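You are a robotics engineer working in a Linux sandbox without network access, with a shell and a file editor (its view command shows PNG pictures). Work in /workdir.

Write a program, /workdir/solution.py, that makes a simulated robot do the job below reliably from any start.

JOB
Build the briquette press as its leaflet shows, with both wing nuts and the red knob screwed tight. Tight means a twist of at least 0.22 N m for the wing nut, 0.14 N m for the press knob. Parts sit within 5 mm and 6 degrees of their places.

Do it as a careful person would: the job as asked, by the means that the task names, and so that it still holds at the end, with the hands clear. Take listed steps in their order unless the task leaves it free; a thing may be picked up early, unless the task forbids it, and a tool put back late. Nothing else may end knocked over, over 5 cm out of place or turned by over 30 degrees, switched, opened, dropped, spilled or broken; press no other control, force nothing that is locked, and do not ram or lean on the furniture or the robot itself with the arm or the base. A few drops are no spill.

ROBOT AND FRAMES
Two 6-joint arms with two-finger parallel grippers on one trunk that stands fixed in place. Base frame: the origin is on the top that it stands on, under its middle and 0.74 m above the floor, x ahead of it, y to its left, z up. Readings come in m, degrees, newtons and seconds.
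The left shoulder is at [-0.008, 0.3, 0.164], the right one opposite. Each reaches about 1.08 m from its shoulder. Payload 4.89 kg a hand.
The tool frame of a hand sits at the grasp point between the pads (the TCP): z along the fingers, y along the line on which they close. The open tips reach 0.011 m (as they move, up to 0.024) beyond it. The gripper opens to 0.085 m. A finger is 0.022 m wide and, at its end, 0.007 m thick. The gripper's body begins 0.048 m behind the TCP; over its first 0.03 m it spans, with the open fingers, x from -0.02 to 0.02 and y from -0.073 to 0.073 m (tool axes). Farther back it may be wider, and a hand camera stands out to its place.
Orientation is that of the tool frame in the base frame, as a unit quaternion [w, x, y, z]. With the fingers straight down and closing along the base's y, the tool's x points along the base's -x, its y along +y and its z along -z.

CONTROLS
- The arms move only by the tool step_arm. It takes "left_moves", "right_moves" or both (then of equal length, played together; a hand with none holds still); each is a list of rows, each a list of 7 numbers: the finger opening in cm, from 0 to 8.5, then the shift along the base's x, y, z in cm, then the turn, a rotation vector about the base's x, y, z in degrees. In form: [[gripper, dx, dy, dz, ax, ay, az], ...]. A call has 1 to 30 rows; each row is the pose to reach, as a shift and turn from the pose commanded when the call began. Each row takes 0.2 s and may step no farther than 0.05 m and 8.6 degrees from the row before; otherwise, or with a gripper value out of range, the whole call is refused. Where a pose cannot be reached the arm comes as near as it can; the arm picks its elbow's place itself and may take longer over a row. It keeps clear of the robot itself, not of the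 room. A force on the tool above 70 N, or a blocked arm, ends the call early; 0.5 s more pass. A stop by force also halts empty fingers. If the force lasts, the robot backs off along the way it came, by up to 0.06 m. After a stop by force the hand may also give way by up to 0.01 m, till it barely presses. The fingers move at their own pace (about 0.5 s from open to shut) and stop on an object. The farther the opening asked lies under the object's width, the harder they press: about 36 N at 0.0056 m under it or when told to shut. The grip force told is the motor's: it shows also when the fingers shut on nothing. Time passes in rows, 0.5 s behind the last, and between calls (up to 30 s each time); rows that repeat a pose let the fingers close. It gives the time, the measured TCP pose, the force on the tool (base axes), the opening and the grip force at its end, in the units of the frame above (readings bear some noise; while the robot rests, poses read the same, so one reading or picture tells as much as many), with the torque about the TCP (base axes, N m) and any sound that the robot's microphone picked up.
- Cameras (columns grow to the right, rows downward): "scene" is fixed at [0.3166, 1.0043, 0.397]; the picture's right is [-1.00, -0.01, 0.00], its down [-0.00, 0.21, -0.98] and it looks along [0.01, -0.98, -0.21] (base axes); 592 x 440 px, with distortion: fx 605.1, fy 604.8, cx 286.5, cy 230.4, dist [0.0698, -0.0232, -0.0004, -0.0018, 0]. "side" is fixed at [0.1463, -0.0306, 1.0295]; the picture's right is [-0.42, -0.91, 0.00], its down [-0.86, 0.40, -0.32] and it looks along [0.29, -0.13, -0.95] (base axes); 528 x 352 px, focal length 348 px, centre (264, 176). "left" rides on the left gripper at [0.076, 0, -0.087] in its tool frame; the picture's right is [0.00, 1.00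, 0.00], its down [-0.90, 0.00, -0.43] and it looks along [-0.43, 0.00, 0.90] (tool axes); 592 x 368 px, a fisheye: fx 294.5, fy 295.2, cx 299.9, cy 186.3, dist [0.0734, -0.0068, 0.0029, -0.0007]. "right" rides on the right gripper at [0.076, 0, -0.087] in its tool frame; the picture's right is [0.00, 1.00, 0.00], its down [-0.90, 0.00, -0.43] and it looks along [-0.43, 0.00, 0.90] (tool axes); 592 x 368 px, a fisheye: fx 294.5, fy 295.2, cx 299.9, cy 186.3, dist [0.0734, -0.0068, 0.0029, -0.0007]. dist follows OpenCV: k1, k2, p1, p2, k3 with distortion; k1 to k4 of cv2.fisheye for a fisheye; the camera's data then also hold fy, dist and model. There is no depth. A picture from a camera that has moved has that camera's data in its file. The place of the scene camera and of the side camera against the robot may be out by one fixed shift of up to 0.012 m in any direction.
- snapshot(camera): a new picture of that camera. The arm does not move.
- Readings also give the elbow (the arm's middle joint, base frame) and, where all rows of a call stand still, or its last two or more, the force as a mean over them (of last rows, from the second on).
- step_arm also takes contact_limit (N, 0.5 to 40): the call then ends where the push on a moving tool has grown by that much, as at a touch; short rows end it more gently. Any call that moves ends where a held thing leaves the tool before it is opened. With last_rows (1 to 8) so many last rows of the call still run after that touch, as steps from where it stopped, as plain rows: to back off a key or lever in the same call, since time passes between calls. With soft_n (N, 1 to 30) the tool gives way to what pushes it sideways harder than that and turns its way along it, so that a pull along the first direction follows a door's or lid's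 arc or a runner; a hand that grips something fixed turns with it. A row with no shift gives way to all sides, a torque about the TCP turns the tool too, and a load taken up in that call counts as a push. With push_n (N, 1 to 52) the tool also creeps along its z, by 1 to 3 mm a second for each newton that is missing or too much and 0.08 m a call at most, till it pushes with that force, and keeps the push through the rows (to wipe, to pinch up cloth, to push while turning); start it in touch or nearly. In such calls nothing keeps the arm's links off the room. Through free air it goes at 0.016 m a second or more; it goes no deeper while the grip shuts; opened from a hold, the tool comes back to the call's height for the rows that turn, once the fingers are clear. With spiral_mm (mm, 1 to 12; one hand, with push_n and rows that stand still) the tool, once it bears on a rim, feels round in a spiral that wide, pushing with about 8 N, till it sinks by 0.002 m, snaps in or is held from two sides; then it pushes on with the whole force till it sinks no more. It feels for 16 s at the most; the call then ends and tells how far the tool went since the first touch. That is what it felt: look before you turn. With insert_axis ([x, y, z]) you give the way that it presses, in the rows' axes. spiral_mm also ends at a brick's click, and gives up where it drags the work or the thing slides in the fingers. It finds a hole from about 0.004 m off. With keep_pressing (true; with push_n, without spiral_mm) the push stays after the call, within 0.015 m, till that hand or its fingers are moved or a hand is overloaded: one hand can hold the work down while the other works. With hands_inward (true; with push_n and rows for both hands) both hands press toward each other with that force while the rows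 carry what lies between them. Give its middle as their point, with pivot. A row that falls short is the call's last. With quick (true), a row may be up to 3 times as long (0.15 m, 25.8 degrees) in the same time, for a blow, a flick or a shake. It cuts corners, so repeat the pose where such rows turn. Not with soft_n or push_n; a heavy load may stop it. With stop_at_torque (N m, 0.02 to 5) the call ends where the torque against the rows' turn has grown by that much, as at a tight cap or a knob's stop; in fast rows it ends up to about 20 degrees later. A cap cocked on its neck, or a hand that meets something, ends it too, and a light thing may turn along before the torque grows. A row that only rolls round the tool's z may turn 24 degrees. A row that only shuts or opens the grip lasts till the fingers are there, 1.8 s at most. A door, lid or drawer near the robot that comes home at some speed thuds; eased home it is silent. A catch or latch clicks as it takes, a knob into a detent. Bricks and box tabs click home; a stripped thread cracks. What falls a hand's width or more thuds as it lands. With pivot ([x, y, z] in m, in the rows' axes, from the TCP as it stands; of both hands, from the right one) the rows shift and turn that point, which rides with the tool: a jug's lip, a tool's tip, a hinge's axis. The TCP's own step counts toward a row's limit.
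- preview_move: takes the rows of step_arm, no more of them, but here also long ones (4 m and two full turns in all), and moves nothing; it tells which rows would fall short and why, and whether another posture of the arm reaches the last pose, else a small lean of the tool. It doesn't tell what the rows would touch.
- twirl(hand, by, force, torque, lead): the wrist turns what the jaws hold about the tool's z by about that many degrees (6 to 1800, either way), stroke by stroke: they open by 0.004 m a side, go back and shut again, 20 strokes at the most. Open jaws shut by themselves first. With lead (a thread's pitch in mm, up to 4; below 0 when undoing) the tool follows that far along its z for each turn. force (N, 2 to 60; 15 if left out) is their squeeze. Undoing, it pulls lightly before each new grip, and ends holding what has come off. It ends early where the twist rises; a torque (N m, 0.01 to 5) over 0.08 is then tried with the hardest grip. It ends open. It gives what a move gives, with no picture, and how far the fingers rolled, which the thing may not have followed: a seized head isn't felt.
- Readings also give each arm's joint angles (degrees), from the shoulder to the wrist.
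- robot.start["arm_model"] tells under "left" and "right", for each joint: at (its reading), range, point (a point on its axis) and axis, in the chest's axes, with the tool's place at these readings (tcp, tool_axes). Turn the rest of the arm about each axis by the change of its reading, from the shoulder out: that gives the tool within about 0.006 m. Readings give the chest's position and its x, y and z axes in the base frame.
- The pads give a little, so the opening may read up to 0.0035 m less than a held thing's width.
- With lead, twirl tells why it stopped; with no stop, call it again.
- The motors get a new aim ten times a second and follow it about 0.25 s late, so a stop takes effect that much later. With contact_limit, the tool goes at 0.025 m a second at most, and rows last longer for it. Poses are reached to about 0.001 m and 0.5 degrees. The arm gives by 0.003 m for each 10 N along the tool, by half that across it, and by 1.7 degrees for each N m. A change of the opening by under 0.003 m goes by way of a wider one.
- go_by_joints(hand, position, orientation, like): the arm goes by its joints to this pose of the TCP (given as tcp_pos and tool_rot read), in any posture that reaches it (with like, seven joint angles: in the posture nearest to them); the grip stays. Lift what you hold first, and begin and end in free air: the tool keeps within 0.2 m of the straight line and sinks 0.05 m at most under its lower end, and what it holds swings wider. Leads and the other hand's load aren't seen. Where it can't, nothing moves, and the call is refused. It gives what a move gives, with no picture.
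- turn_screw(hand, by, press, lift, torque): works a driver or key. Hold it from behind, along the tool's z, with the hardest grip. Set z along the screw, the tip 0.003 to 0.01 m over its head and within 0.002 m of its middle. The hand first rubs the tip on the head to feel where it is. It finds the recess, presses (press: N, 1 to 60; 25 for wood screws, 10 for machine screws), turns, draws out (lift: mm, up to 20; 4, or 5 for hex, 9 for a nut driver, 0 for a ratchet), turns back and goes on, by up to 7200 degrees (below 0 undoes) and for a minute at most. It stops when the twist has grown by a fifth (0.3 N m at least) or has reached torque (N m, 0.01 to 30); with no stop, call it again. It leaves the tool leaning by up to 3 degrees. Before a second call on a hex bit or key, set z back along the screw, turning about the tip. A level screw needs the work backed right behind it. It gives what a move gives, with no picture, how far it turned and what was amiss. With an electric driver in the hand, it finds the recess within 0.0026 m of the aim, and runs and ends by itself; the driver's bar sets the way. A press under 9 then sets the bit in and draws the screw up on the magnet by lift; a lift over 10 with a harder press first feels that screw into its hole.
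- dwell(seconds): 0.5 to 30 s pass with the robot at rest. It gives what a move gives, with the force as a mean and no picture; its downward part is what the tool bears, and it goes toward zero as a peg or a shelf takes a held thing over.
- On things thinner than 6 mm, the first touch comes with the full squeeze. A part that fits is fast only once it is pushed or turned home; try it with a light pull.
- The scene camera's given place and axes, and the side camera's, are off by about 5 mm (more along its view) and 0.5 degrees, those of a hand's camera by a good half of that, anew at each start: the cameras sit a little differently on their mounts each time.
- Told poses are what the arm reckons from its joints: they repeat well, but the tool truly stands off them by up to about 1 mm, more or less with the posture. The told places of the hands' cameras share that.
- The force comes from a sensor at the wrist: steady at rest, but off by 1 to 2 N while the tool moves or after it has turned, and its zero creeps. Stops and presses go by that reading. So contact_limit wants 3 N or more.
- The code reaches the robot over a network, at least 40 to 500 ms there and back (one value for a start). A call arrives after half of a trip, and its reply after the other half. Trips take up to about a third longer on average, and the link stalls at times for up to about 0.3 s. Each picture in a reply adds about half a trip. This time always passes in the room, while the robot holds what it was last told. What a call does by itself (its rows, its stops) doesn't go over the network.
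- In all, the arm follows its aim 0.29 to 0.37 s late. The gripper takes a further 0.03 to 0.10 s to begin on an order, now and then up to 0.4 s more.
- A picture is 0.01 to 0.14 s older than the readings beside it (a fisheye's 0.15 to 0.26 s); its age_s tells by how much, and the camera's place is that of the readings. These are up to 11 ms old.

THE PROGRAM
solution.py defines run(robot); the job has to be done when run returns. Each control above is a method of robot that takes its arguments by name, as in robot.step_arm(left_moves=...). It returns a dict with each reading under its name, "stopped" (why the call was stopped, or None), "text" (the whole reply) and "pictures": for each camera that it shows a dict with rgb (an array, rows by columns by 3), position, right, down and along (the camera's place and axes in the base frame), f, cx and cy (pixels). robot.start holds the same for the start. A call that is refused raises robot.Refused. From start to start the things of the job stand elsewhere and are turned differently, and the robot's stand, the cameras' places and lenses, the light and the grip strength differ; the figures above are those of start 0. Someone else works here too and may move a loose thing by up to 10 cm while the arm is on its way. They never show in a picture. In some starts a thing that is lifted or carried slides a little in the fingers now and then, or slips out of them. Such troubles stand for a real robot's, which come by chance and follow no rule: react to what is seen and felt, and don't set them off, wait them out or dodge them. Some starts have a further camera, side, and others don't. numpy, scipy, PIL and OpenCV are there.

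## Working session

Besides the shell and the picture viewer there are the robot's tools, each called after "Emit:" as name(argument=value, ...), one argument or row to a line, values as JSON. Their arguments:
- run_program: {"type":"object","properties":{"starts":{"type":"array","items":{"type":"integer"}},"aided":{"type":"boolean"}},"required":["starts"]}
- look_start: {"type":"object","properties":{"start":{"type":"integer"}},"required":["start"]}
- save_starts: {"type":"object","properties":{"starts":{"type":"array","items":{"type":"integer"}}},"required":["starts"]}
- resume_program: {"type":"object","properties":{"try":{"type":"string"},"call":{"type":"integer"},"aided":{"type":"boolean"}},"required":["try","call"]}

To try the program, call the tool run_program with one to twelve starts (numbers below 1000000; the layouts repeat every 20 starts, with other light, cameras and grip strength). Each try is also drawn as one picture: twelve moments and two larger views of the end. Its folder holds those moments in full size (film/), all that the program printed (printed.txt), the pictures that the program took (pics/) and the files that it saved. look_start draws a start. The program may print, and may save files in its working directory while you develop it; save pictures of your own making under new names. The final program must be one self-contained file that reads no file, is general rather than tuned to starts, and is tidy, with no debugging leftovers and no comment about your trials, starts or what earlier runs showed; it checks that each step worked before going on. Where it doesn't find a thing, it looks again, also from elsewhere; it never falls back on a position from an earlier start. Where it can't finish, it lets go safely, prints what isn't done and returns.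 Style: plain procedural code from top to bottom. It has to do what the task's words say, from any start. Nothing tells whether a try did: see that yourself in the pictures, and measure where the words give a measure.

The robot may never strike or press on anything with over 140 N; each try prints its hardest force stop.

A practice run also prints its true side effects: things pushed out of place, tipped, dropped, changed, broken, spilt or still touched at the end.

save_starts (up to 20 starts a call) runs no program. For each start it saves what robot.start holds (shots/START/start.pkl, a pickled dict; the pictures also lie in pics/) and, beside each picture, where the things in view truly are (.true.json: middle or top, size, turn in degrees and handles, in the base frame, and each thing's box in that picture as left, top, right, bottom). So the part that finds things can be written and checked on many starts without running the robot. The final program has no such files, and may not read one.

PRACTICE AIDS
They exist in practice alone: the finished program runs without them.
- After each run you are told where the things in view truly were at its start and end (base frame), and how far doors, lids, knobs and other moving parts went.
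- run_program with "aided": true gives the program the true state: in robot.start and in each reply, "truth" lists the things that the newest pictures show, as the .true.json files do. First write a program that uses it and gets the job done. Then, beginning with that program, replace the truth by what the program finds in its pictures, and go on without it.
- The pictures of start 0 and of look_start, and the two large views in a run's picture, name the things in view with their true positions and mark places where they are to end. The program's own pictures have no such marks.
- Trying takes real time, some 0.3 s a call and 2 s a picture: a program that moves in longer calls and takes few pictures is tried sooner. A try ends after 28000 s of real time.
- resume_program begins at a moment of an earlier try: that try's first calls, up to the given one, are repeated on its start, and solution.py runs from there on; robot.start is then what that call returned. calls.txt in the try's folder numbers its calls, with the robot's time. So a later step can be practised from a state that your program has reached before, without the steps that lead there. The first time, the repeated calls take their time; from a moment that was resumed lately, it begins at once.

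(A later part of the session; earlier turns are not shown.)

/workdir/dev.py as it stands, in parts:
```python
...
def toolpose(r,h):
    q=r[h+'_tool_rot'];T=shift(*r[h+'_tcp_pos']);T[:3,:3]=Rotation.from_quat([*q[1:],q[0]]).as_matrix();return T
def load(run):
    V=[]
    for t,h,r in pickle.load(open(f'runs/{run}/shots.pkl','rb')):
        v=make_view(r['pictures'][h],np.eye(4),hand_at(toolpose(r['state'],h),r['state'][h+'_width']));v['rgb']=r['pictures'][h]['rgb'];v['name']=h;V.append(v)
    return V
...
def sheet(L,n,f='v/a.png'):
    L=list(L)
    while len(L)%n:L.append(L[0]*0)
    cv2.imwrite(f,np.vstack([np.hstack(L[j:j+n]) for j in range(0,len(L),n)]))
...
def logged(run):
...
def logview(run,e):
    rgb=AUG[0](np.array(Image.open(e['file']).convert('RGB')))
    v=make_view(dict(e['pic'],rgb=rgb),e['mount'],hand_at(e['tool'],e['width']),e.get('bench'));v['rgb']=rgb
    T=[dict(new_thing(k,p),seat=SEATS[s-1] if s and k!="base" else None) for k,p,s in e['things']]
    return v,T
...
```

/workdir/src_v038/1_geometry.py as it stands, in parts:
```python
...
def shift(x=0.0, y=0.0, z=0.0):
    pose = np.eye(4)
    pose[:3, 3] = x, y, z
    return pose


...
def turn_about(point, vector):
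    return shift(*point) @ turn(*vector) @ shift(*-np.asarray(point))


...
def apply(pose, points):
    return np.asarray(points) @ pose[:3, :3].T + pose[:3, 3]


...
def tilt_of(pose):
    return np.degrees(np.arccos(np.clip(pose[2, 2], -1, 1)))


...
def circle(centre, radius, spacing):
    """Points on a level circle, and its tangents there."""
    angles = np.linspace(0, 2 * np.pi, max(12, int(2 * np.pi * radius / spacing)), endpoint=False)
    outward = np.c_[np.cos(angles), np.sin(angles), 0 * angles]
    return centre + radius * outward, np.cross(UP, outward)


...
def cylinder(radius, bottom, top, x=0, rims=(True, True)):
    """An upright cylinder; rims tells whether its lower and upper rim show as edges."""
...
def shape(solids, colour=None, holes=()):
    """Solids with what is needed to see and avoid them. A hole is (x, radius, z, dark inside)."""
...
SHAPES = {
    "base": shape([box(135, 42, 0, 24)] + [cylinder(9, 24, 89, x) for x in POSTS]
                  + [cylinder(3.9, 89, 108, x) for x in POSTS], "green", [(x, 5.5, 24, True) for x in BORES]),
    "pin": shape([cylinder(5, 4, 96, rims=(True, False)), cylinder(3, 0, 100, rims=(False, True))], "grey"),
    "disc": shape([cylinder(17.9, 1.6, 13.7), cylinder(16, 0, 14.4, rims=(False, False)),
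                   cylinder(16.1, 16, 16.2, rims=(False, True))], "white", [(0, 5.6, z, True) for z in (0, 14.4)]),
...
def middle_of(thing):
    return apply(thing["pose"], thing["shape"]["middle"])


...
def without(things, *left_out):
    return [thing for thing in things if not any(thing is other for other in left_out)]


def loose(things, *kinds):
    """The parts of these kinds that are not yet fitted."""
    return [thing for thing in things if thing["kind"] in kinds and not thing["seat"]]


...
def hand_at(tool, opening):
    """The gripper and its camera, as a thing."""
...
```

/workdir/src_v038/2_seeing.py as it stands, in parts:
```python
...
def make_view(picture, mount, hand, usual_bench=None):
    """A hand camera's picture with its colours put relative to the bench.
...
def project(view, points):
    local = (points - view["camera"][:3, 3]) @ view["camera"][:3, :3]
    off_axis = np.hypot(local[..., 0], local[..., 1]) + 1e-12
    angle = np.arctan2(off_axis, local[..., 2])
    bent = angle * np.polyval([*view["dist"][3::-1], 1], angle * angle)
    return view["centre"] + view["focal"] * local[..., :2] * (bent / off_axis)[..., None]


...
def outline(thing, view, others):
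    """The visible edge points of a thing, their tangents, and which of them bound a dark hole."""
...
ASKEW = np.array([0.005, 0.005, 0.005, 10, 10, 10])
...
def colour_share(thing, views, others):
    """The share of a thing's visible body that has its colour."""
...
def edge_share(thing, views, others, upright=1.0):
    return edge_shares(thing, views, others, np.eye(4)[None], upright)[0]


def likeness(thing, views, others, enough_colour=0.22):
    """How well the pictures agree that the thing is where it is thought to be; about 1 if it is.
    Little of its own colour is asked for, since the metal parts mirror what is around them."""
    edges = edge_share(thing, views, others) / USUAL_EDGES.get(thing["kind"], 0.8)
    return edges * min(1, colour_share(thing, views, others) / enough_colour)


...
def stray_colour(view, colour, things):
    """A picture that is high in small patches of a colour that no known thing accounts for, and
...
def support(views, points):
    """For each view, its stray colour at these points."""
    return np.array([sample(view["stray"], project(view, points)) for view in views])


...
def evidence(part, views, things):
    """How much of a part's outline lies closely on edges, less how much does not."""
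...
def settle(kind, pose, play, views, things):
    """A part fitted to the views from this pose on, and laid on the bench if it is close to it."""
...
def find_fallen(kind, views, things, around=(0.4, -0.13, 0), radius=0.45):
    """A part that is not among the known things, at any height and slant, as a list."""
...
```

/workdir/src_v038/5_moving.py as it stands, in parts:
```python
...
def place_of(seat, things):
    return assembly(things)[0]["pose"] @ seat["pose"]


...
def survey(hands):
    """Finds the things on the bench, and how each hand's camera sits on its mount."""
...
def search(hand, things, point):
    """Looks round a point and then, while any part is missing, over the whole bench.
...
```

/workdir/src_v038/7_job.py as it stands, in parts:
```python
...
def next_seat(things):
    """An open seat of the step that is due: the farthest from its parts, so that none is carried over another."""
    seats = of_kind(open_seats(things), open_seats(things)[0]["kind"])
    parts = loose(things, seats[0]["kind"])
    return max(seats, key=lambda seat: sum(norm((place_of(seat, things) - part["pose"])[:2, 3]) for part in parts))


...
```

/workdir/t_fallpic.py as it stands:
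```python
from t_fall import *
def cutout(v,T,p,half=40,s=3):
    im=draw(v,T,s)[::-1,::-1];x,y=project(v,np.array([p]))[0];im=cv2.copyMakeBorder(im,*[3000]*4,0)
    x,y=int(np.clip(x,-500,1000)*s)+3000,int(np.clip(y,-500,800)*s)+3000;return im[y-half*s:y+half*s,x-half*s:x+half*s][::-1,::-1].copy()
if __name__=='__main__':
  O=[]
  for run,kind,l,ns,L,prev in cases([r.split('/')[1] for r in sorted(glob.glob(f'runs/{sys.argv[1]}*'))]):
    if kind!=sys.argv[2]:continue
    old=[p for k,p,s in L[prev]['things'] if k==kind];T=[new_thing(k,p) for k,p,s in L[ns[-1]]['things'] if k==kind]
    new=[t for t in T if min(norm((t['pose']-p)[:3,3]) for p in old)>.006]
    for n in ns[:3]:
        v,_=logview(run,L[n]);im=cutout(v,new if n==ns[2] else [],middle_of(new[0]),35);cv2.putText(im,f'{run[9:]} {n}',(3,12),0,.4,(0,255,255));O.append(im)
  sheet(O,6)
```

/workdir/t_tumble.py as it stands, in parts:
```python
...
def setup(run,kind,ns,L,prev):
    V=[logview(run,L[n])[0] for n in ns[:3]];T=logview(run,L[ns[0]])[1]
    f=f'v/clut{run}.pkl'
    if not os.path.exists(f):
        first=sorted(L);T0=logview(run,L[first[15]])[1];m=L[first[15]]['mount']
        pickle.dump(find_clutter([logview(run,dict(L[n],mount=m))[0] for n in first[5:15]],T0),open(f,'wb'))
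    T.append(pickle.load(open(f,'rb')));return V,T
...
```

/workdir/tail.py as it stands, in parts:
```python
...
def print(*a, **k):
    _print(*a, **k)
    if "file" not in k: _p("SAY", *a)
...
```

View /workdir/runs/038_start2017/film.png

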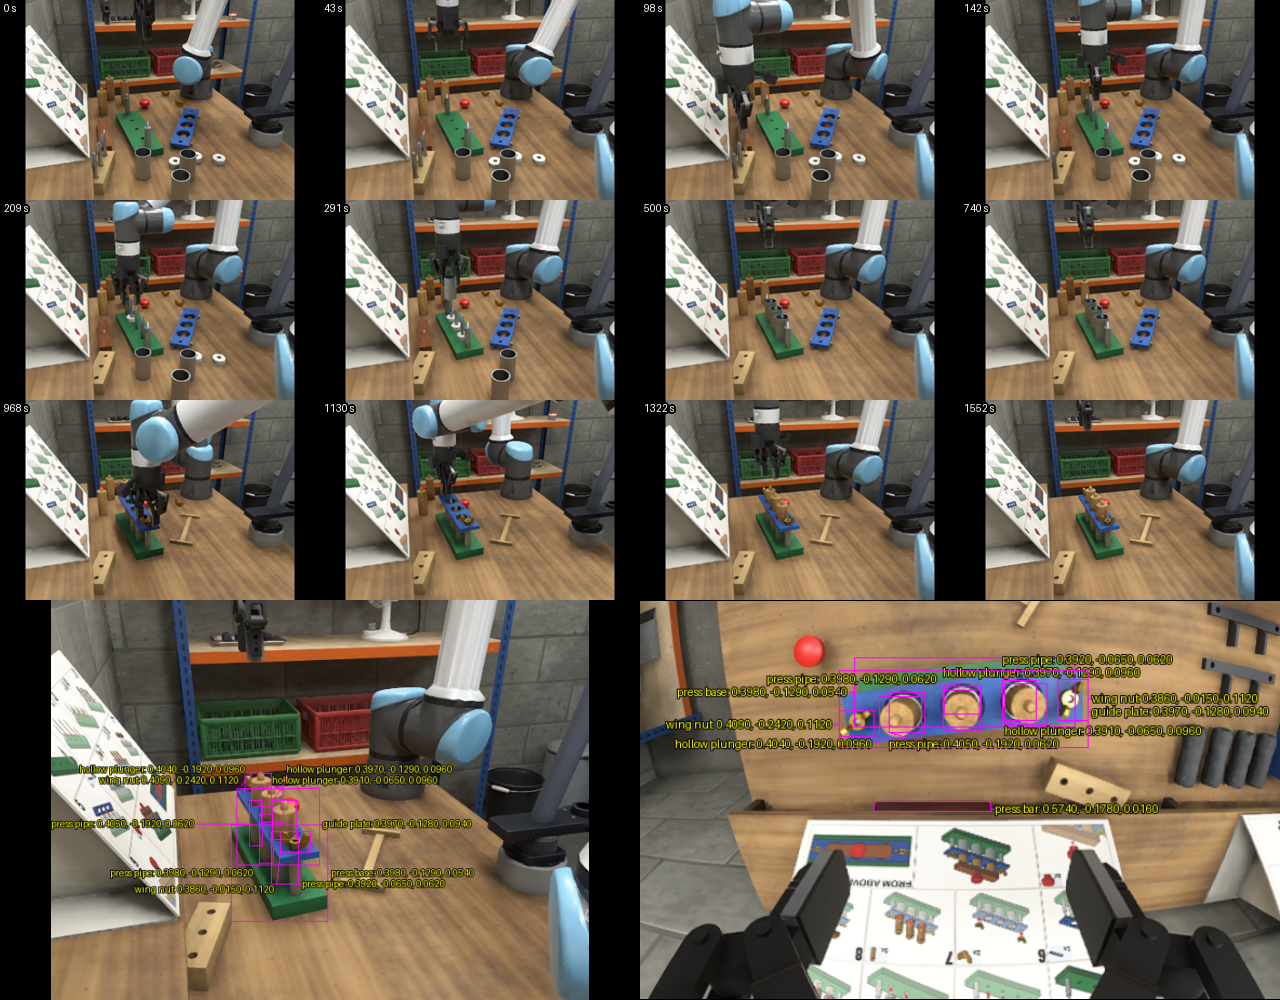

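```bash
cd /workdir; cat > pics.py <<'E'
# pics.py RUN cols scale n...
import sys,glob,cv2,numpy as np
run,cols,s=sys.argv[1],int(sys.argv[2]),float(sys.argv[3]);O=[]
for n in sys.argv[4:]:
    f=glob.glob(f'runs/{run}/pics/{int(n):03d}_*.png')[0];im=cv2.imread(f)[::-1,::-1]
    im=cv2.resize((255*(im/255.)**.75).astype(np.uint8),None,fx=s,fy=s,interpolation=cv2.INTER_CUBIC);cv2.putText(im,n,(5,15),0,.5,(0,255,255));O.append(im)
while len(O)%cols:O.append(O[0]*0)
cv2.imwrite('v/a.png',np.vstack([np.hstack(O[j:j+cols]) for j in range(0,len(O),cols)]))
E
python pics.py 038_start2017 2 1.1 41 199 207 209 211 219; cat runs/038_start2017/pics/207_right.json; sed -n 178,196p runs/038_start2017/calls.txt; cat t_plan.py t_synth.py t_tumble.py
```

```text
{"position": [0.5082, -0.0241, 0.3361], "right": [0.9903, -0.1392, -0.0027], "down": [-0.1247, -0.8955, 0.4272], "along": [-0.0618, -0.4227, -0.9041], "f": 294.5, "cx": 299.9, "cy": 186.3, "fy": 295.2, "dist": [0.0734, -0.0068, 0.0029, -0.0007], "model": "fisheye", "age_s": 0.187}178 430.5 s step_arm
179 431.0 s snapshot
180 435.3 s step_arm
181 435.8 s snapshot
182 438.5 s step_arm
183 439.0 s snapshot
184 443.1 s step_arm
185 443.6 s snapshot
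186 446.7 s step_arm
187 447.2 s snapshot
188 450.7 s step_arm
189 451.2 s snapshot
190 455.2 s step_arm
191 455.6 s snapshot
192 458.6 s step_arm
193 459.0 s snapshot
194 462.8 s step_arm
195 463.2 s snapshot
196 467.2 s step_arm
from dev import *
import dev
class R: start=pickle.load(open('shots/0/start.pkl','rb'))
def world(s):
    import os
    if os.path.exists(f'v/full{s}.pkl'): W=pickle.load(open(f'v/full{s}.pkl','rb'));return [dict(t,seat=None,shape=SHAPES.get(t['kind'],dict(t['shape'],colour=None))) for t in W]
    V=load(f'008_start{s}');W=[new_thing(k,p) for k,p in pickle.load(open(f'v/world{s}.pkl','rb'))][:2]
    for h in('left','right'): fit([[w] for w in W],[v for v in V if v['name']==h],[],reaches=(9,7,5,3,2,1.5),camera_play=CAMERA_PLAY)
    W+=find_shelf(V)+[new_thing('rest',shift(z=-.012)@W[1]['pose'])];find_standing(V,W);W.append(find_clutter(V,W))
    pickle.dump(W,open(f'v/full{s}.pkl','wb'));return W
def use(p): h=p['hand'];h['parked']=False;h['other']['parked']=True;h['other']['tool']=parking_way(h['other'])[-1];h['tool']=shift(z=.1)@p['goal']@p['grasp']
def desc(p): return p['hand']['side'][0].upper()+'%.0f/%.0f'%(tilt_of(p['tool']@DOWN),tilt_of(p['goal']@p['grasp']@DOWN))+' c%.1f'%p['cost']

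def ready(hand,seat,W,o,early=False):
    kind=seat['kind']
    for k in range(3):
        p=plan_for(hand,seat,loose(W,kind),W+[new_thing(x["kind"], place_of(x, W)) for x in open_seats(W) if early and x["entry"] < seat["entry"]])
        if p and (not early or tilt_of(p['tool']@DOWN)<5):return p
        p=plan_shifting(hand,loose(W,kind),W)
        if not p:return
        o.append(f'[shift {kind} {desc(p)} w{p["width"]*1000:.0f} {(p["part"]["pose"][:2,3]*1000).round()}->{(p["goal"][:2,3]*1000).round()}]');p['part']['pose']=p['goal'];use(p)
if __name__=='__main__':
  for s in map(int,sys.argv[1:]):
    W=world(s);hand=new_hands(R);hand[0]['parked']=True;o=[];t0=time.process_time()
    while open_seats(W):
        seat=next_seat(W)
        kind=seat['kind']
        if kind=='plate':ready(hand,SEATS[-2],W,o,True)
        p=ready(hand,seat,W,o)
        if not p: o.append(kind+' FAIL');part=loose(W,kind)[0];part['pose']=place_of(seat,W);part['seat']=seat;continue
        if not desc(p).startswith('R0/0') or p['cost']>6: o.append(f'{kind[:3]} {desc(p).replace("0/0 ","")}')
        p['part']['pose']=p['goal']@shift(z=-STOP_SHORT.get(kind,0));p['part']['seat']=seat;use(p)
    print(s,len(W),'cpu %.0f'%(time.process_time()-t0),'|'.join(o),flush=True)
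from t_plan import *
from collections import defaultdict
Ws=[world(s) for s in range(20) if s!=15];P=defaultdict(list)
for W in Ws:
    for t in W:
        if t['kind']!='clutter':P[t['kind']].append([*t['pose'][:2,3],(yaw_of(t['pose'])%180)])
P={k:np.array(v) for k,v in P.items()}
def synth(seed):
    r=np.random.default_rng(seed)
    while True:
        W=[]
        for k in ['base','plate','bar','rack']+['plunger']*3+['pipe']*3+['knob']+['disc']*3+['nut']*2:
            for _ in range(200):
                p=P[k][r.integers(len(P[k]))]+r.normal(size=3)*([.03,.03,15] if k not in('base','plate','bar','rack') else [.012,.02,6])
                if (p<P[k].min(0)-[.008,.012,6]).any() or (p>P[k].max(0)+[.005,.012,6]).any():continue
                if norm(p[:2]-[.06,-.42])<.134:continue
                t=new_thing(k,shift(p[0],p[1],.012*(k=='plate'))@turn(z=p[2]))
                if not W or cKDTree(np.vstack([skin_of(u)[:,:2] for u in W])).query(skin_of(t)[:,:2])[0].min()>.019 and not overlaps(t,W):break
            else:break
            W.append(t)
            if k=='plate':W.append(new_thing('rest',shift(z=-.012)@t['pose']))
            if k=='rack':W+=[new_thing('pin',t['pose']@shift(s*MM,0,.005)) for s in SLOTS]
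        else:
            S=Ws[r.integers(19)];c=of_kind(S,'clutter')[0];sk=c['shape']['skin'];sk=sk[cKDTree(np.vstack([skin_of(u)[:,:2] for u in W])).query(sk[:,:2])[0]>.02]
            return W+[dict(of_kind(S,'shelf')[0]),{**c,'shape':{**c['shape'],'skin':sk}}]
def play_out(W):
    hand=new_hands(R);hand[0]['parked']=True;o=[]
    while open_seats(W):
        seat=next_seat(W);kind=seat['kind']
        if kind=='plate':ready(hand,SEATS[-2],W,o,True)
        p=ready(hand,seat,W,o)
        if not p:
            part=loose(W,kind)[0];q=plan_laying_out(hand,loose(W,kind),W)
            o.append(f'{kind} FAIL {(part["pose"][:2,3]*1000).round()} '+(f'then {q["part"]["kind"]} w{q["width"]*1000:.0f}' if q else 'STUCK'));part['pose']=place_of(seat,W);part['seat']=seat;continue
        if '0/0' != desc(p).split()[0][1:] or p['cost']>14: o.append(f'{kind[:3]} {desc(p)}')
        p['part']['pose']=p['goal']@shift(z=-STOP_SHORT.get(kind,0));p['part']['seat']=seat;use(p)
    return o
if __name__=='__main__':
    for s in range(*map(int,sys.argv[1:])):
        t0=time.process_time();o=play_out(synth(s));print(s,'cpu %.0f'%(time.process_time()-t0),'|'.join(o),flush=True)
from t_fall import *
from t_fallpic import cutout
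import os
def setup(run,kind,ns,L,prev):
    V=[logview(run,L[n])[0] for n in ns[:3]];T=logview(run,L[ns[0]])[1]
    f=f'v/clut{run}.pkl'
    if not os.path.exists(f):
        first=sorted(L);T0=logview(run,L[first[15]])[1];m=L[first[15]]['mount']
        pickle.dump(find_clutter([logview(run,dict(L[n],mount=m))[0] for n in first[5:15]],T0),open(f,'wb'))
    T.append(pickle.load(open(f,'rb')));return V,T
def true_of(kind,ns,L,T):
    later=[m for m in sorted(L) if m>=ns[0]]
    for m in later[:4]:
        c=[x for x in L[m]['truth'] if x['name']==NAME.get(kind) and min([norm(x['centre']-middle_of(t)) for t in of_kind(T,kind)]+[1])>.006]
        if c:return c
    return []
if __name__=='__main__':
  O=[]
  for run,kind,l,ns,L,prev in cases([r.split('/')[1] for r in sorted(glob.glob(f'runs/{sys.argv[1]}*'))]):
    if kind not in sys.argv[2:]:continue
    V,T=setup(run,kind,ns,L,prev);t0=time.process_time()
    for p in loose(T,kind):
        if times_seen(p,V,T)>.8 and not pin_down(p,V,T):T=without(T,p)
    tr=true_of(kind,ns,L,T)
    R=find_fallen(kind,V,T);k=np.argmax([e*(1 if i%2 else 1.2) for i,(e,g) in enumerate(R)]);g=R[k][1];x=min(tr,key=lambda x:norm(x['centre']-middle_of(g)),default=None)
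    print(run[9:],kind,ns[0],'cpu %.0f'%(time.process_time()-t0),(middle_of(g)*1000).round(),'lk %.2f tilt %.0f'%(likeness(g,V,T),tilt_of(g['pose'])),x and f"| {x['tilt']} off {norm(x['centre']-middle_of(g))*1000:.0f} |",*['%.0f'%e+('@%.0f'%tilt_of(g['pose']) if i%2 else '') for i,(e,g) in enumerate(R)],flush=True)
    for v in V[::2]:
        im=cv2.resize(cutout(v,[g],middle_of(g),int(SHAPES[kind]['reach']*1000+12)),(210,210),interpolation=cv2.INTER_AREA);cv2.putText(im,f'{run[9:]} {ns[0]}',(3,12),0,.4,(0,255,255));O.append(im)
  sheet(O,6,f'v/t_{sys.argv[2]}.png')
```

View /workdir/v/a.png

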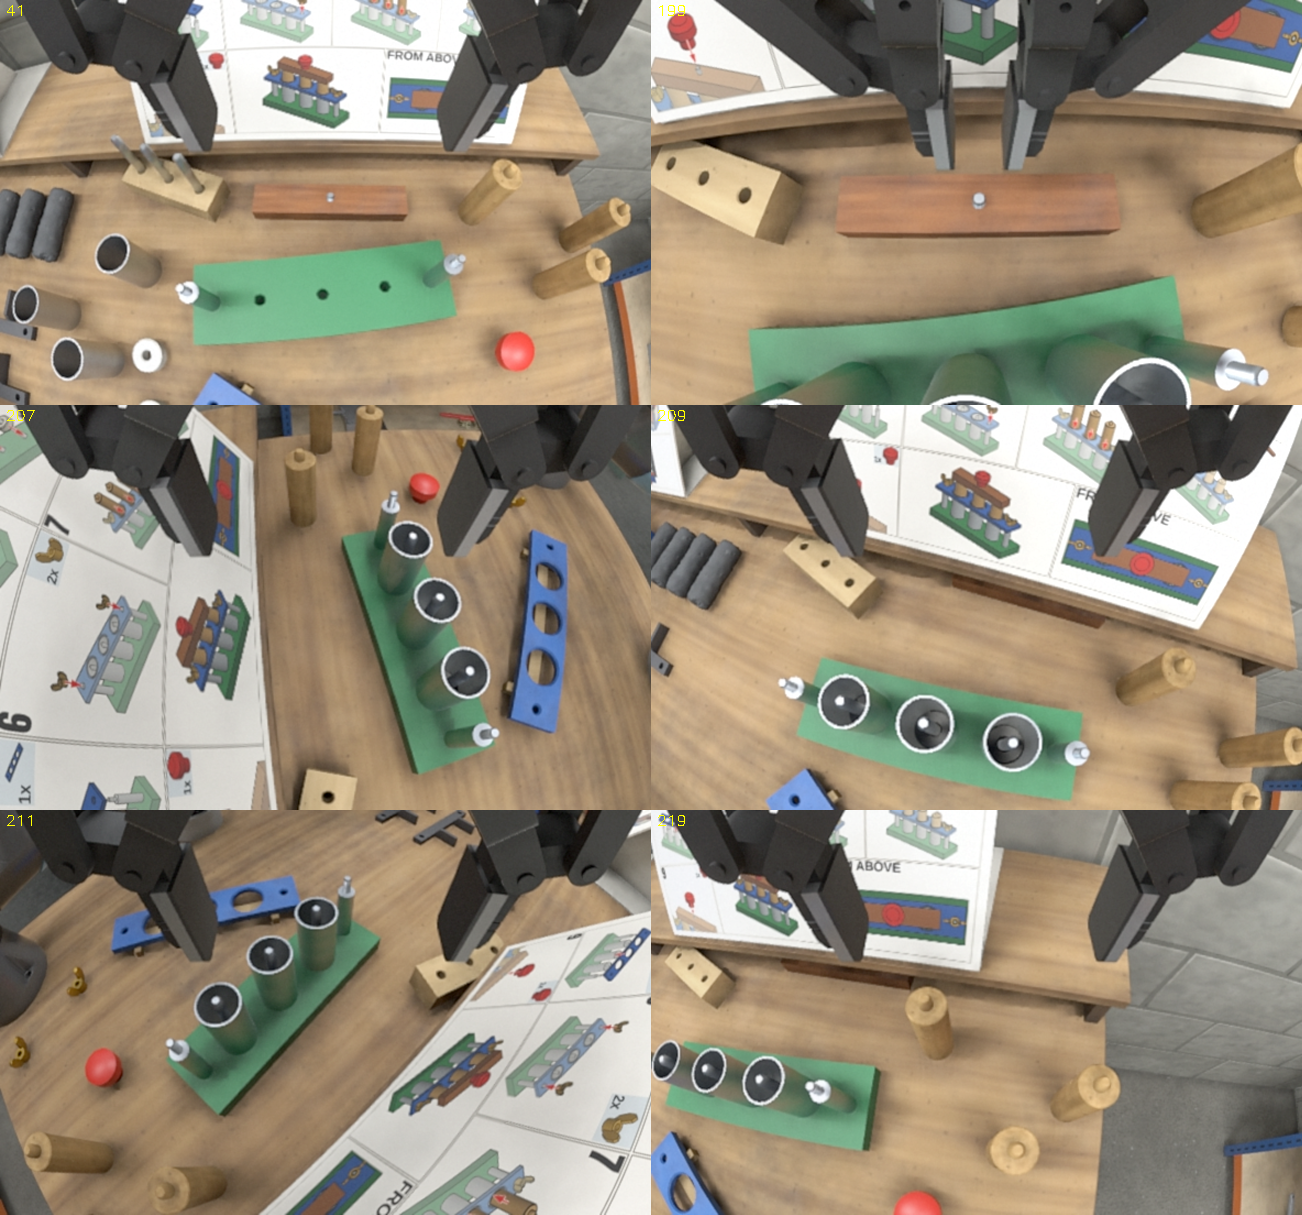

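```bash
cd /workdir; for r in 2011 2016; do echo $r; python - <<E
import glob,json,os
F=sorted(glob.glob('runs/038_start$r/pics/*.json'),key=lambda p:int(os.path.basename(p).split('_')[0]))
o=[]
for f in F:
    n=int(os.path.basename(f).split('_')[0])
    if n>440:
        j=json.load(open(f));o.append('%d%s(%d,%d,%d|%.1f)'%(n,os.path.basename(f)[4],*[1000*x for x in j['position']],j['along'][2]))
print(' '.join(o))
E
done; cat inject.py | head -60; grep -h "did not close\|not where" runs/0{2[89],3[6-8]}_*/printed.txt | sort | uniq -c
```

```text
2011
441l(356,-5,291|-0.9) 449r(432,-398,250|-0.9) 457r(367,-22,336|-0.9) 459r(247,-190,335|-0.9) 461r(446,-222,337|-0.9) 464r(333,-116,336|-0.9) 466r(227,-212,336|-0.9) 468r(122,-91,336|-0.9) 470r(229,1,336|-0.9) 474r(452,-425,251|-0.9) 480r(280,-142,315|-0.9) 486r(279,-144,289|-0.9) 491r(155,-128,231|-1.0) 496r(359,-334,204|-0.1) 498r(359,-329,177|0.1) 506r(360,-328,176|0.1) 513r(359,-328,175|0.1) 521r(359,-329,189|0.1) 532r(381,-107,336|-0.9) 534r(255,-236,336|-0.9) 537r(435,-304,335|-0.9) 539r(285,-123,337|-0.9) 541r(208,-199,336|-0.9) 543r(122,-100,336|-0.9) 545r(223,-48,336|-0.9) 550r(-49,-290,229|-0.9) 557r(143,-84,173|-0.9) 564r(181,-36,336|-0.9) 566r(141,-161,336|-0.9) 568r(280,-149,336|-0.9) 570r(286,-124,336|-0.9) 572r(209,-199,337|-0.9) 574r(121,-101,335|-0.9) 576r(207,-35,336|-0.9) 584l(139,-185,228|-1.0) 589l(279,-301,204|-0.1) 594l(254,-333,210|-0.1) 598l(236,92,198|-0.9) 603l(280,-68,296|-0.9) 605l(355,-67,296|-0.9) 610l(356,-68,311|-0.9) 615l(442,-290,199|-0.9) 620l(343,-69,321|-0.9) 624l(429,-117,288|-0.9) 626l(429,-118,292|-0.9) 686l(357,-220,343|-0.9)
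2016
444l(386,-32,290|-0.9) 451r(302,-423,251|-0.9) 459r(451,-214,335|-0.9) 461r(289,-291,337|-0.9) 464r(426,-425,336|-0.9) 466r(460,-492,337|-0.9) 468r(323,-438,335|-0.9) 470r(352,-286,336|-0.9) 472r(506,-344,336|-0.9) 476r(367,-454,230|-1.0) 483r(388,-301,226|-0.3) 488r(390,-301,226|-0.2) 495r(388,-301,228|-0.3) 503r(388,-300,229|-0.3) 510r(389,-299,230|-0.3) 519r(378,-433,170|-1.0) 526r(426,-73,336|-0.9) 528r(293,-216,337|-0.9) 530r(476,-265,336|-0.9) 532r(460,-492,336|-0.9) 534r(324,-439,336|-0.9) 536r(353,-285,336|-0.9) 538r(505,-343,336|-0.9) 544r(392,-347,231|-1.0) 549r(411,-304,203|-0.1) 554r(415,-342,210|-0.1) 558r(437,138,198|-0.9) 563r(325,-197,296|-0.9) 565r(399,-188,294|-0.9) 571r(400,-186,311|-0.9) 575r(420,-451,199|-0.9) 580r(385,-188,321|-0.9) 584r(385,-36,288|-0.9) 586r(385,-36,295|-0.9) 645r(369,-185,343|-0.9)
_play = run_rows
_D["dropped"] = []; _D["limit"] = 4500; _D["calls_limit"] = 1600
def run_rows(hand, rows, **options):
    if "rng" not in _D: _D["rng"] = np.random.default_rng(int(hand["robot"].start["pictures"]["left"]["rgb"].sum()))
    load = hand["load"]
    if load and not options and len(rows) > 7 and "tossed" not in load and abs(rows[-1][3]) + abs(rows[-1][2]) > 2:
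        load["tossed"] = True; kind = load["part"]["kind"]; key = (kind, len(open_seats(_D["things"])))
        if key not in _D["dropped"]:
            _D["dropped"].append(key)
            if _D["rng"].random() < _CHANCE.get(kind, 0):
                k = int(_D["rng"].integers(1, 6) if kind == "pin" else _D["rng"].integers(5, 12)); rows = [list(r) for r in (rows + [rows[-1]] * 9)[:k + 3]]
                for r in rows[k:]: r[0] = min(8.5, 100 * hand["width"] + 1)
                rows += [[0] + rows[-1][1:]] * 3
                _p("INJECT", kind, "row", k, (hand["tool"][:3, 3] * 1000 + np.array(rows[k][1:4]) * 10))
    return _play(hand, rows, **options)
_CHANCE = {"pin": .25, "disc": .1, "pipe": .15, "plate": .5, "nut": .3, "plunger": .25, "bar": .3, "knob": .7}
      1 Trouble with a bar: the fingers did not close on it.
      1 Trouble with a disc: a part is not where it was seen before.
      6 Trouble with a disc: the fingers did not close on it.
      1 Trouble with a nut: a part is not where it was seen before.
      3 Trouble with a nut: the fingers did not close on it.
      4 Trouble with a pipe: a part is not where it was seen before.
```

```bash
cd /workdir; python pics.py 038_start2011 2 1 491 498 506 534; cp v/a.png v/b.png;  python pics.py 038_start2016 2 1 476 483 488 495; python -c "
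import cv2,numpy as np
cv2.imwrite('v/a.png',np.vstack([cv2.imread('v/b.png'),cv2.imread('v/a.png')]))"
```

```text
(no output)
```

View /workdir/v/a.png

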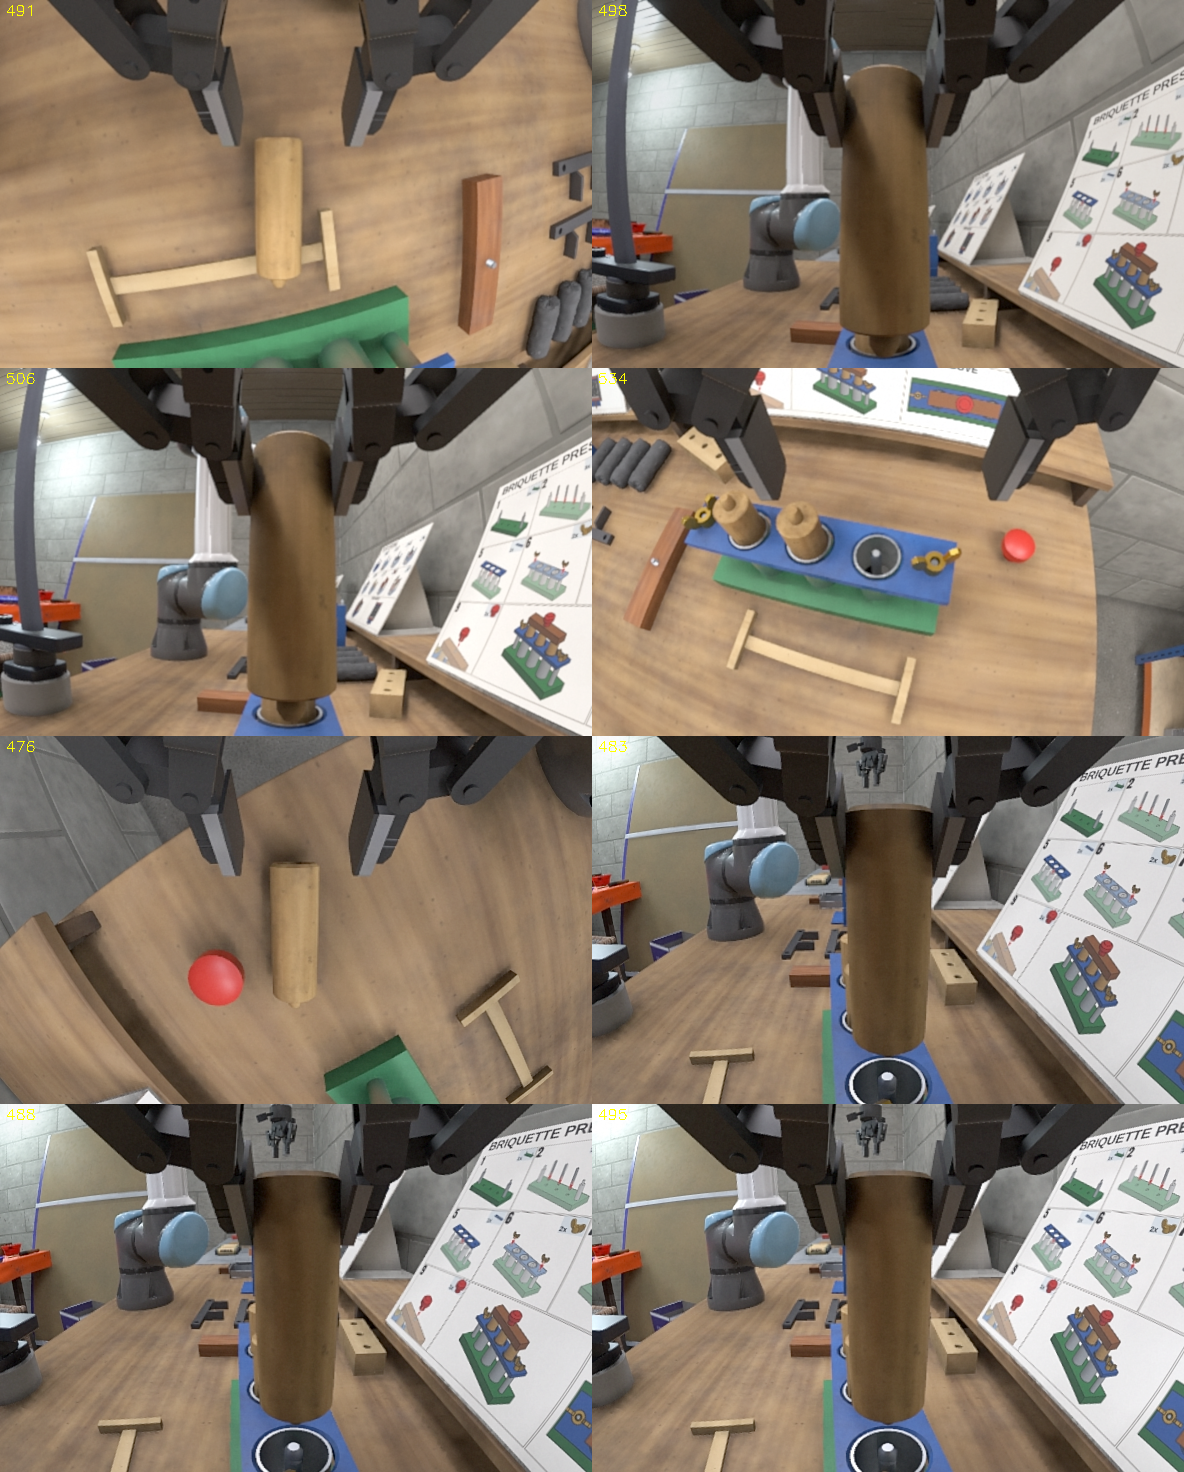

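```bash
cd /workdir; cat > raw.py <<'E'
# views and state from the pictures of a run without log
from dev import *
import json,os,dev
S0=pickle.load(open('shots/0/start.pkl','rb'))
def _told(p):
    T=shift(*p['position']);T[:3,:3]=Rotation.from_matrix(np.column_stack([p['right'],p['down'],p['along']])).as_matrix();return T
CAM=inv(toolpose(S0,'right'))@_told(S0['pictures']['right'])
class Raw:
    def __init__(s,run,survey_run=None):
        s.run=run;s.F={int(os.path.basename(f).split('_')[0]):f for f in glob.glob(f'runs/{run}/pics/*.png') if 'left' in f or 'right' in f};s.F.pop(0,None)
        s.mount={'left':np.eye(4),'right':np.eye(4)};s.bench={};f=f'v/raw{survey_run or run}.pkl'
        if not os.path.exists(f):
            ns=sorted(s.F);it=iter([ns[:5],ns[5:15]]);hands=[{},{}]
            keep=dev.look_from,dev.call_in;dev.look_from=lambda *a:[s.view(n) for n in next(it)];dev.call_in=lambda *a:0
            T=survey(hands);dev.look_from,dev.call_in=keep
            pickle.dump((T,{'left':hands[0]['mount'],'right':hands[1]['mount']},s.bench),open(f,'wb'))
        s.T,s.mount,s.bench=pickle.load(open(f,'rb'))
    def view(s,n,width=.085):
        f=s.F[n];side='left' if 'left' in f else 'right';p=json.load(open(f[:-3]+'json'));p['rgb']=np.array(Image.open(f).convert('RGB'))
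        v=make_view(p,s.mount[side],hand_at(_told(p)@inv(CAM),width),s.bench.get(side));s.bench.setdefault(side,v['bench']);v['rgb']=p['rgb'];return v
    def state(s,fitted):
        T=[dict(t,shape=SHAPES.get(t['kind'],t['shape'])) for t in s.T]
        for _ in range(fitted):
            seat=next_seat(T);p=loose(T,seat['kind'])[0];p['pose']=place_of(seat,T);p['seat']=seat
        return T
E
cat > t_flip.py <<'E'
from raw import *
for run,ns,one in (('038_start2011',(464,466,468,470),491),('038_start2011',(539,541,543,545),550),('038_start2016',(466,468,470,472),476),('038_start2016',(532,534,536,538),544)):
    R=Raw(run);T=R.state(14);T=without(T,*loose(T,'plunger','bar'));V=[R.view(n) for n in ns]
    c=np.mean([v['hand']['pose'][:3,3] for v in V],axis=0)*[1,1,0]
    for p in find_fallen('plunger',V,T,c,.12):
        mid=SHAPES['plunger']['core'].mean(axis=0)
        q=[settle('plunger',p['pose']@turn_about(mid,[f,0,0]),ASKEW,V,T) for f in(0,180)]
        print(run,ns[0],(middle_of(p)*1000).round(),p['pose'][:3,2],'ev',p['evidence'],mid*1000,[(x['evidence'].round(1),likeness(x,V,T).round(2),colour_share(x,V,T).round(2),(apply(x['pose'],[0,0,.05])*1000).round()) for x in q])
E
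python t_flip.py
```

```text
038_start2011 464 [ 216. -111.   20.] [ 0.98 -0.17  0.06] ev 102.36965747045645 [-0.24  0.   49.31] [(np.float64(100.3), np.float64(1.06), np.float32(0.98), array([ 210., -110.,   20.])), (np.float64(95.8), np.float64(1.05), np.float32(0.99), array([ 210., -110.,   20.]))]
038_start2016 466 [ 404. -388.   17.] [0.47 0.88 0.  ] ev 88.32935554385473 [-0.24  0.   49.31] [(np.float64(74.4), np.float64(1.01), np.float32(0.98), array([ 401., -394.,   17.])), (np.float64(74.0), np.float64(0.96), np.float32(0.98), array([ 401., -394.,   18.]))]
038_start2016 532 [ 402. -390.   17.] [0.48 0.88 0.  ] ev 92.69568477092898 [-0.24  0.   49.31] [(np.float64(83.8), np.float64(0.99), np.float32(0.98), array([ 400., -395.,   18.])), (np.float64(79.0), np.float64(0.95), np.float32(0.98), array([ 400., -395.,   17.]))]
```

```bash
cd /workdir; grep -l "fallen plunger 4" runs/*/log.txt | while read f; do echo $f $(grep "fallen plunger 4" $f | grep -v "tilt [0-9] e" | grep tilt | awk '{print $1}' | tr -d '['); done; cat > t_flip.py <<'E'
from raw import *
from t_tumble import setup
import re
def cases():
    for run,ns in (('038_start2011',(464,466,468,470)),('038_start2016',(466,468,470,472)),('038_start2016',(532,534,536,538))):
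        R=Raw(run);T=R.state(14);yield run,without(T,*loose(T,'plunger','bar')),[R.view(n) for n in ns]
    for f in sorted(glob.glob('runs/*/log.txt')):
        run=f.split('/')[1]
        for l in open(f):
            if 'fallen plunger 4' in l and re.search(r'tilt \d\d+ e',l) and os.path.exists(f[:-3]+'pkl'):
                L,C=logged(run);n=int(l[1:].split()[0]);ns=[m for m in sorted(L) if m<=n][-4:]
                T=setup(run,'plunger',ns,L,None)[1];yield run,[t for t in T if t['kind']!='plunger' or tilt_of(t['pose'])<5],[logview(run,L[m])[0] for m in ns]
O=[]
for run,T,V in cases():
    c=np.mean([v['hand']['pose'][:3,3] for v in V],axis=0)*[1,1,0]
    for p in find_fallen('plunger',V,T,c,.2):
        q=[{**p,'pose':p['pose']@turn_about([0,0,.05],[f,0,0])} for f in(0,180)]
        print(run,(middle_of(p)*1000).round(),p['pose'][:3,2],np.array([[evidence(x,[v],T) for v in V] for x in q]).T@[1,-1],flush=True)
        O.append((run,p,T,[{k:x for k,x in v.items()} for v in V]))
pickle.dump(O,open('v/flips.pkl','wb'))
E
python t_flip.py
```

```text
runs/021_start53/log.txt 590
runs/022_start15/log.txt
runs/029_start67/log.txt
runs/036_start1052/log.txt
038_start2011 [ 216. -111.   20.] [ 0.98 -0.17  0.06] [1.09 1.46 0.39 0.84]
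038_start2016 [ 404. -389.   19.] [ 0.46  0.89 -0.03] [-0.57  1.01  1.64  2.81]
038_start2016 [ 402. -390.   17.] [0.48 0.88 0.  ] [-0.29  0.02  1.24  2.35]
021_start53 [ 432. -387.   17.] [-0.24 -0.97  0.  ] [ 0.59 -0.49  0.82 -0.46]
```

```bash
cd /workdir; cat t_fallpic.py | head -20; cat > t_flip2.py <<'E'
from dev import *
O=[]
for run,p,T,V in pickle.load(open('v/flips.pkl','rb')):
    for v in V:
        c=project(v,apply(p['pose'],[0,0,.05]));im=cv2.getRectSubPix(v['rgb'][:,:,::-1].copy(),(130,130),tuple(map(float,c)));im=cv2.resize(im,None,fx=2.5,fy=2.5,interpolation=cv2.INTER_CUBIC)
        for x,y in (project(v,outline(p,v,T)[0])-c+65)*2.5-.5: cv2.circle(im,(round(x),round(y)),0,(255,255,0),-1)
        O.append(im)
sheet(O[:8]+O[12:],4)
E
python t_flip2.py
```

```text
from t_fall import *
def cutout(v,T,p,half=40,s=3):
    im=draw(v,T,s)[::-1,::-1];x,y=project(v,np.array([p]))[0];im=cv2.copyMakeBorder(im,*[3000]*4,0)
    x,y=int(np.clip(x,-500,1000)*s)+3000,int(np.clip(y,-500,800)*s)+3000;return im[y-half*s:y+half*s,x-half*s:x+half*s][::-1,::-1].copy()
if __name__=='__main__':
  O=[]
  for run,kind,l,ns,L,prev in cases([r.split('/')[1] for r in sorted(glob.glob(f'runs/{sys.argv[1]}*'))]):
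    if kind!=sys.argv[2]:continue
    old=[p for k,p,s in L[prev]['things'] if k==kind];T=[new_thing(k,p) for k,p,s in L[ns[-1]]['things'] if k==kind]
    new=[t for t in T if min(norm((t['pose']-p)[:3,3]) for p in old)>.006]
    for n in ns[:3]:
        v,_=logview(run,L[n]);im=cutout(v,new if n==ns[2] else [],middle_of(new[0]),35);cv2.putText(im,f'{run[9:]} {n}',(3,12),0,.4,(0,255,255));O.append(im)
  sheet(O,6)
```

View /workdir/v/a.png

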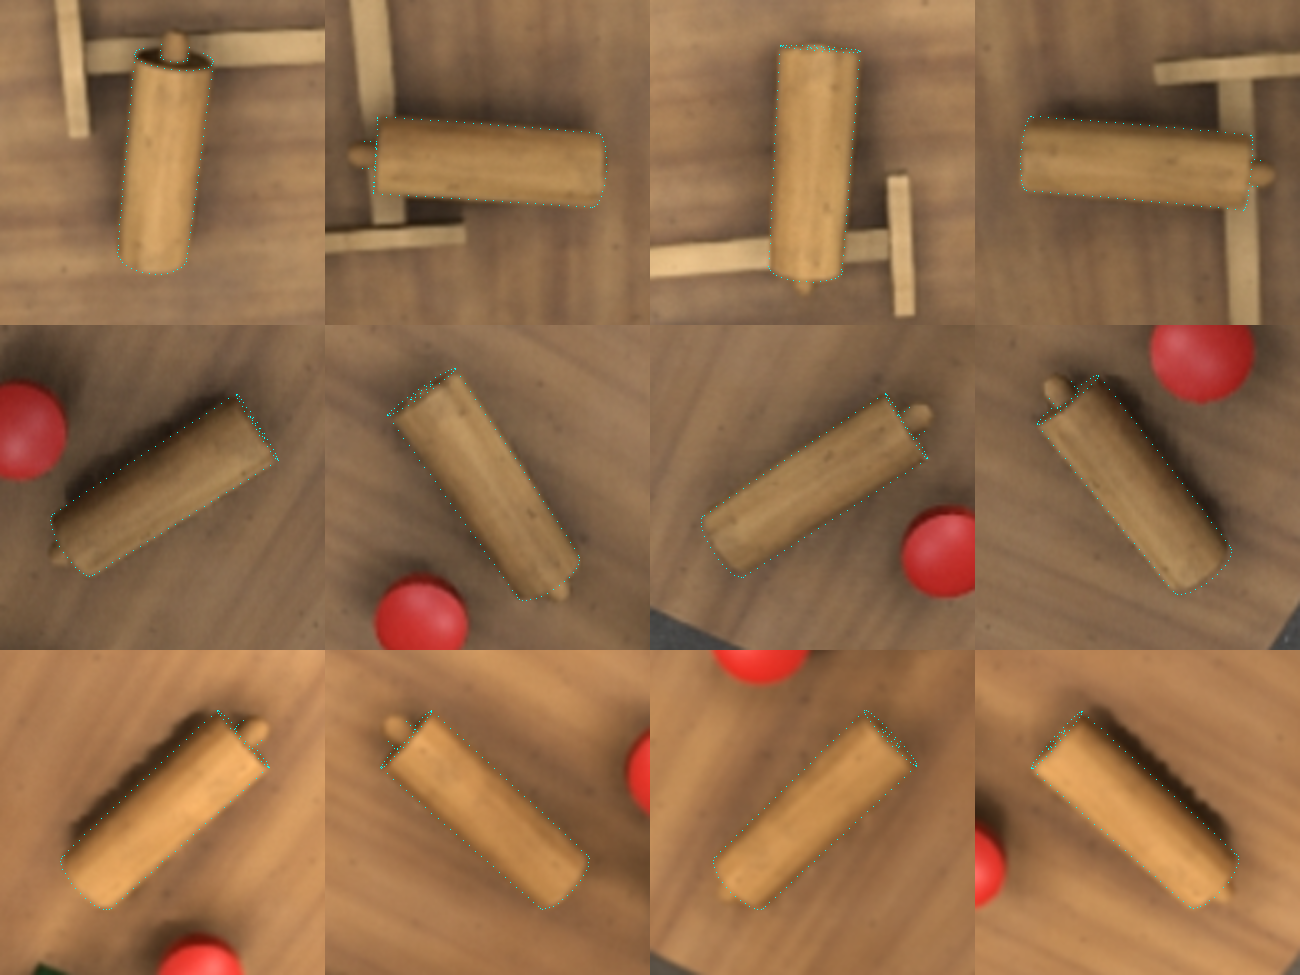

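```bash
cd /workdir; cat ed.py; cat > t_flip3.py <<'E'
from dev import *
peg=shape([cylinder(5.5,101,108,rims=(False,False))],'beech')
for run,p,T,V in pickle.load(open('v/flips.pkl','rb')):
    V=[{**v,'stray':stray_colour(v,'beech',T)} for v in V]
    for f in(0,180):
        P=p['pose']@turn_about([0,0,.05],[f,0,0]);g={'kind':'peg','shape':peg,'pose':P};b={**p,'pose':P,'shape':shape(SHAPES['plunger']['solids'][:1])}
        print(run,f,'colour',np.array([colour_share(g,[v],T+[b]) for v in V]),'support',support(V,apply(P,peg['core'])[None]).mean(axis=(1,2)),'edges %.2f'%edge_share(g,V,T+[b]), 'tip',support(V,apply(P,SHAPES['plunger']['solids'][2]['skin'])[None]).mean(axis=(1,2)))
E
python t_flip3.py
```

```text
import glob
def sub(n,a,b):
    f=glob.glob(f'/workdir/src/{n}_*.py')[0] if isinstance(n,int) else n
    s=open(f).read();assert s.count(a)==1,(f,a,s.count(a));open(f,'w').write(s.replace(a,b))
def redef(n,name,new):
    import re
    f=glob.glob(f'/workdir/src/{n}_*.py')[0];s=open(f).read()
    m=re.search(r'^def %s\(.*?(?=\n\n\n|\n\Z)'%name,s,re.S|re.M);assert m,name
    open(f,'w').write(s[:m.start()]+new.strip('\n')+s[m.end():] if new.strip() else s[:m.start()-3]+s[m.end():])
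038_start2011 0 colour [1.   1.   0.98 1.  ] support [0.8  0.74 0.82 0.76] edges 0.35 tip [ 0.09 -0.06  0.17  0.02]
038_start2011 180 colour [0.   0.33 0.   0.01] support [ 0.49  0.11 -1.11 -0.91] edges 0.00 tip [-0.67 -1.   -1.13 -1.12]
038_start2016 0 colour [0.98 0.96 1.   0.88] support [0.81 0.8  0.77 0.48] edges 0.47 tip [0.35 0.61 0.31 0.17]
038_start2016 180 colour [0. 0. 0. 0.] support [-1.12 -1.12 -0.39 -0.03] edges 0.01 tip [-1.15 -1.16 -1.11 -1.06]
038_start2016 0 colour [0.99 0.98 1.   0.99] support [0.78 0.8  0.76 0.7 ] edges 0.17 tip [0.26 0.53 0.14 0.15]
038_start2016 180 colour [0. 0. 0. 0.] support [-1.13 -1.11  0.07  0.19] edges 0.00 tip [-1.15 -1.16 -1.03 -0.96]
021_start53 0 colour [0.96 1.   0.97 0.98] support [0.65 0.75 0.81 0.76] edges 0.33 tip [-0.04  0.18  0.5   0.14]
021_start53 180 colour [0.33 0.2  0.   0.  ] support [ 0.31  0.41 -1.01 -1.03] edges 0.00 tip [-0.92 -0.88 -1.16 -1.17]
```

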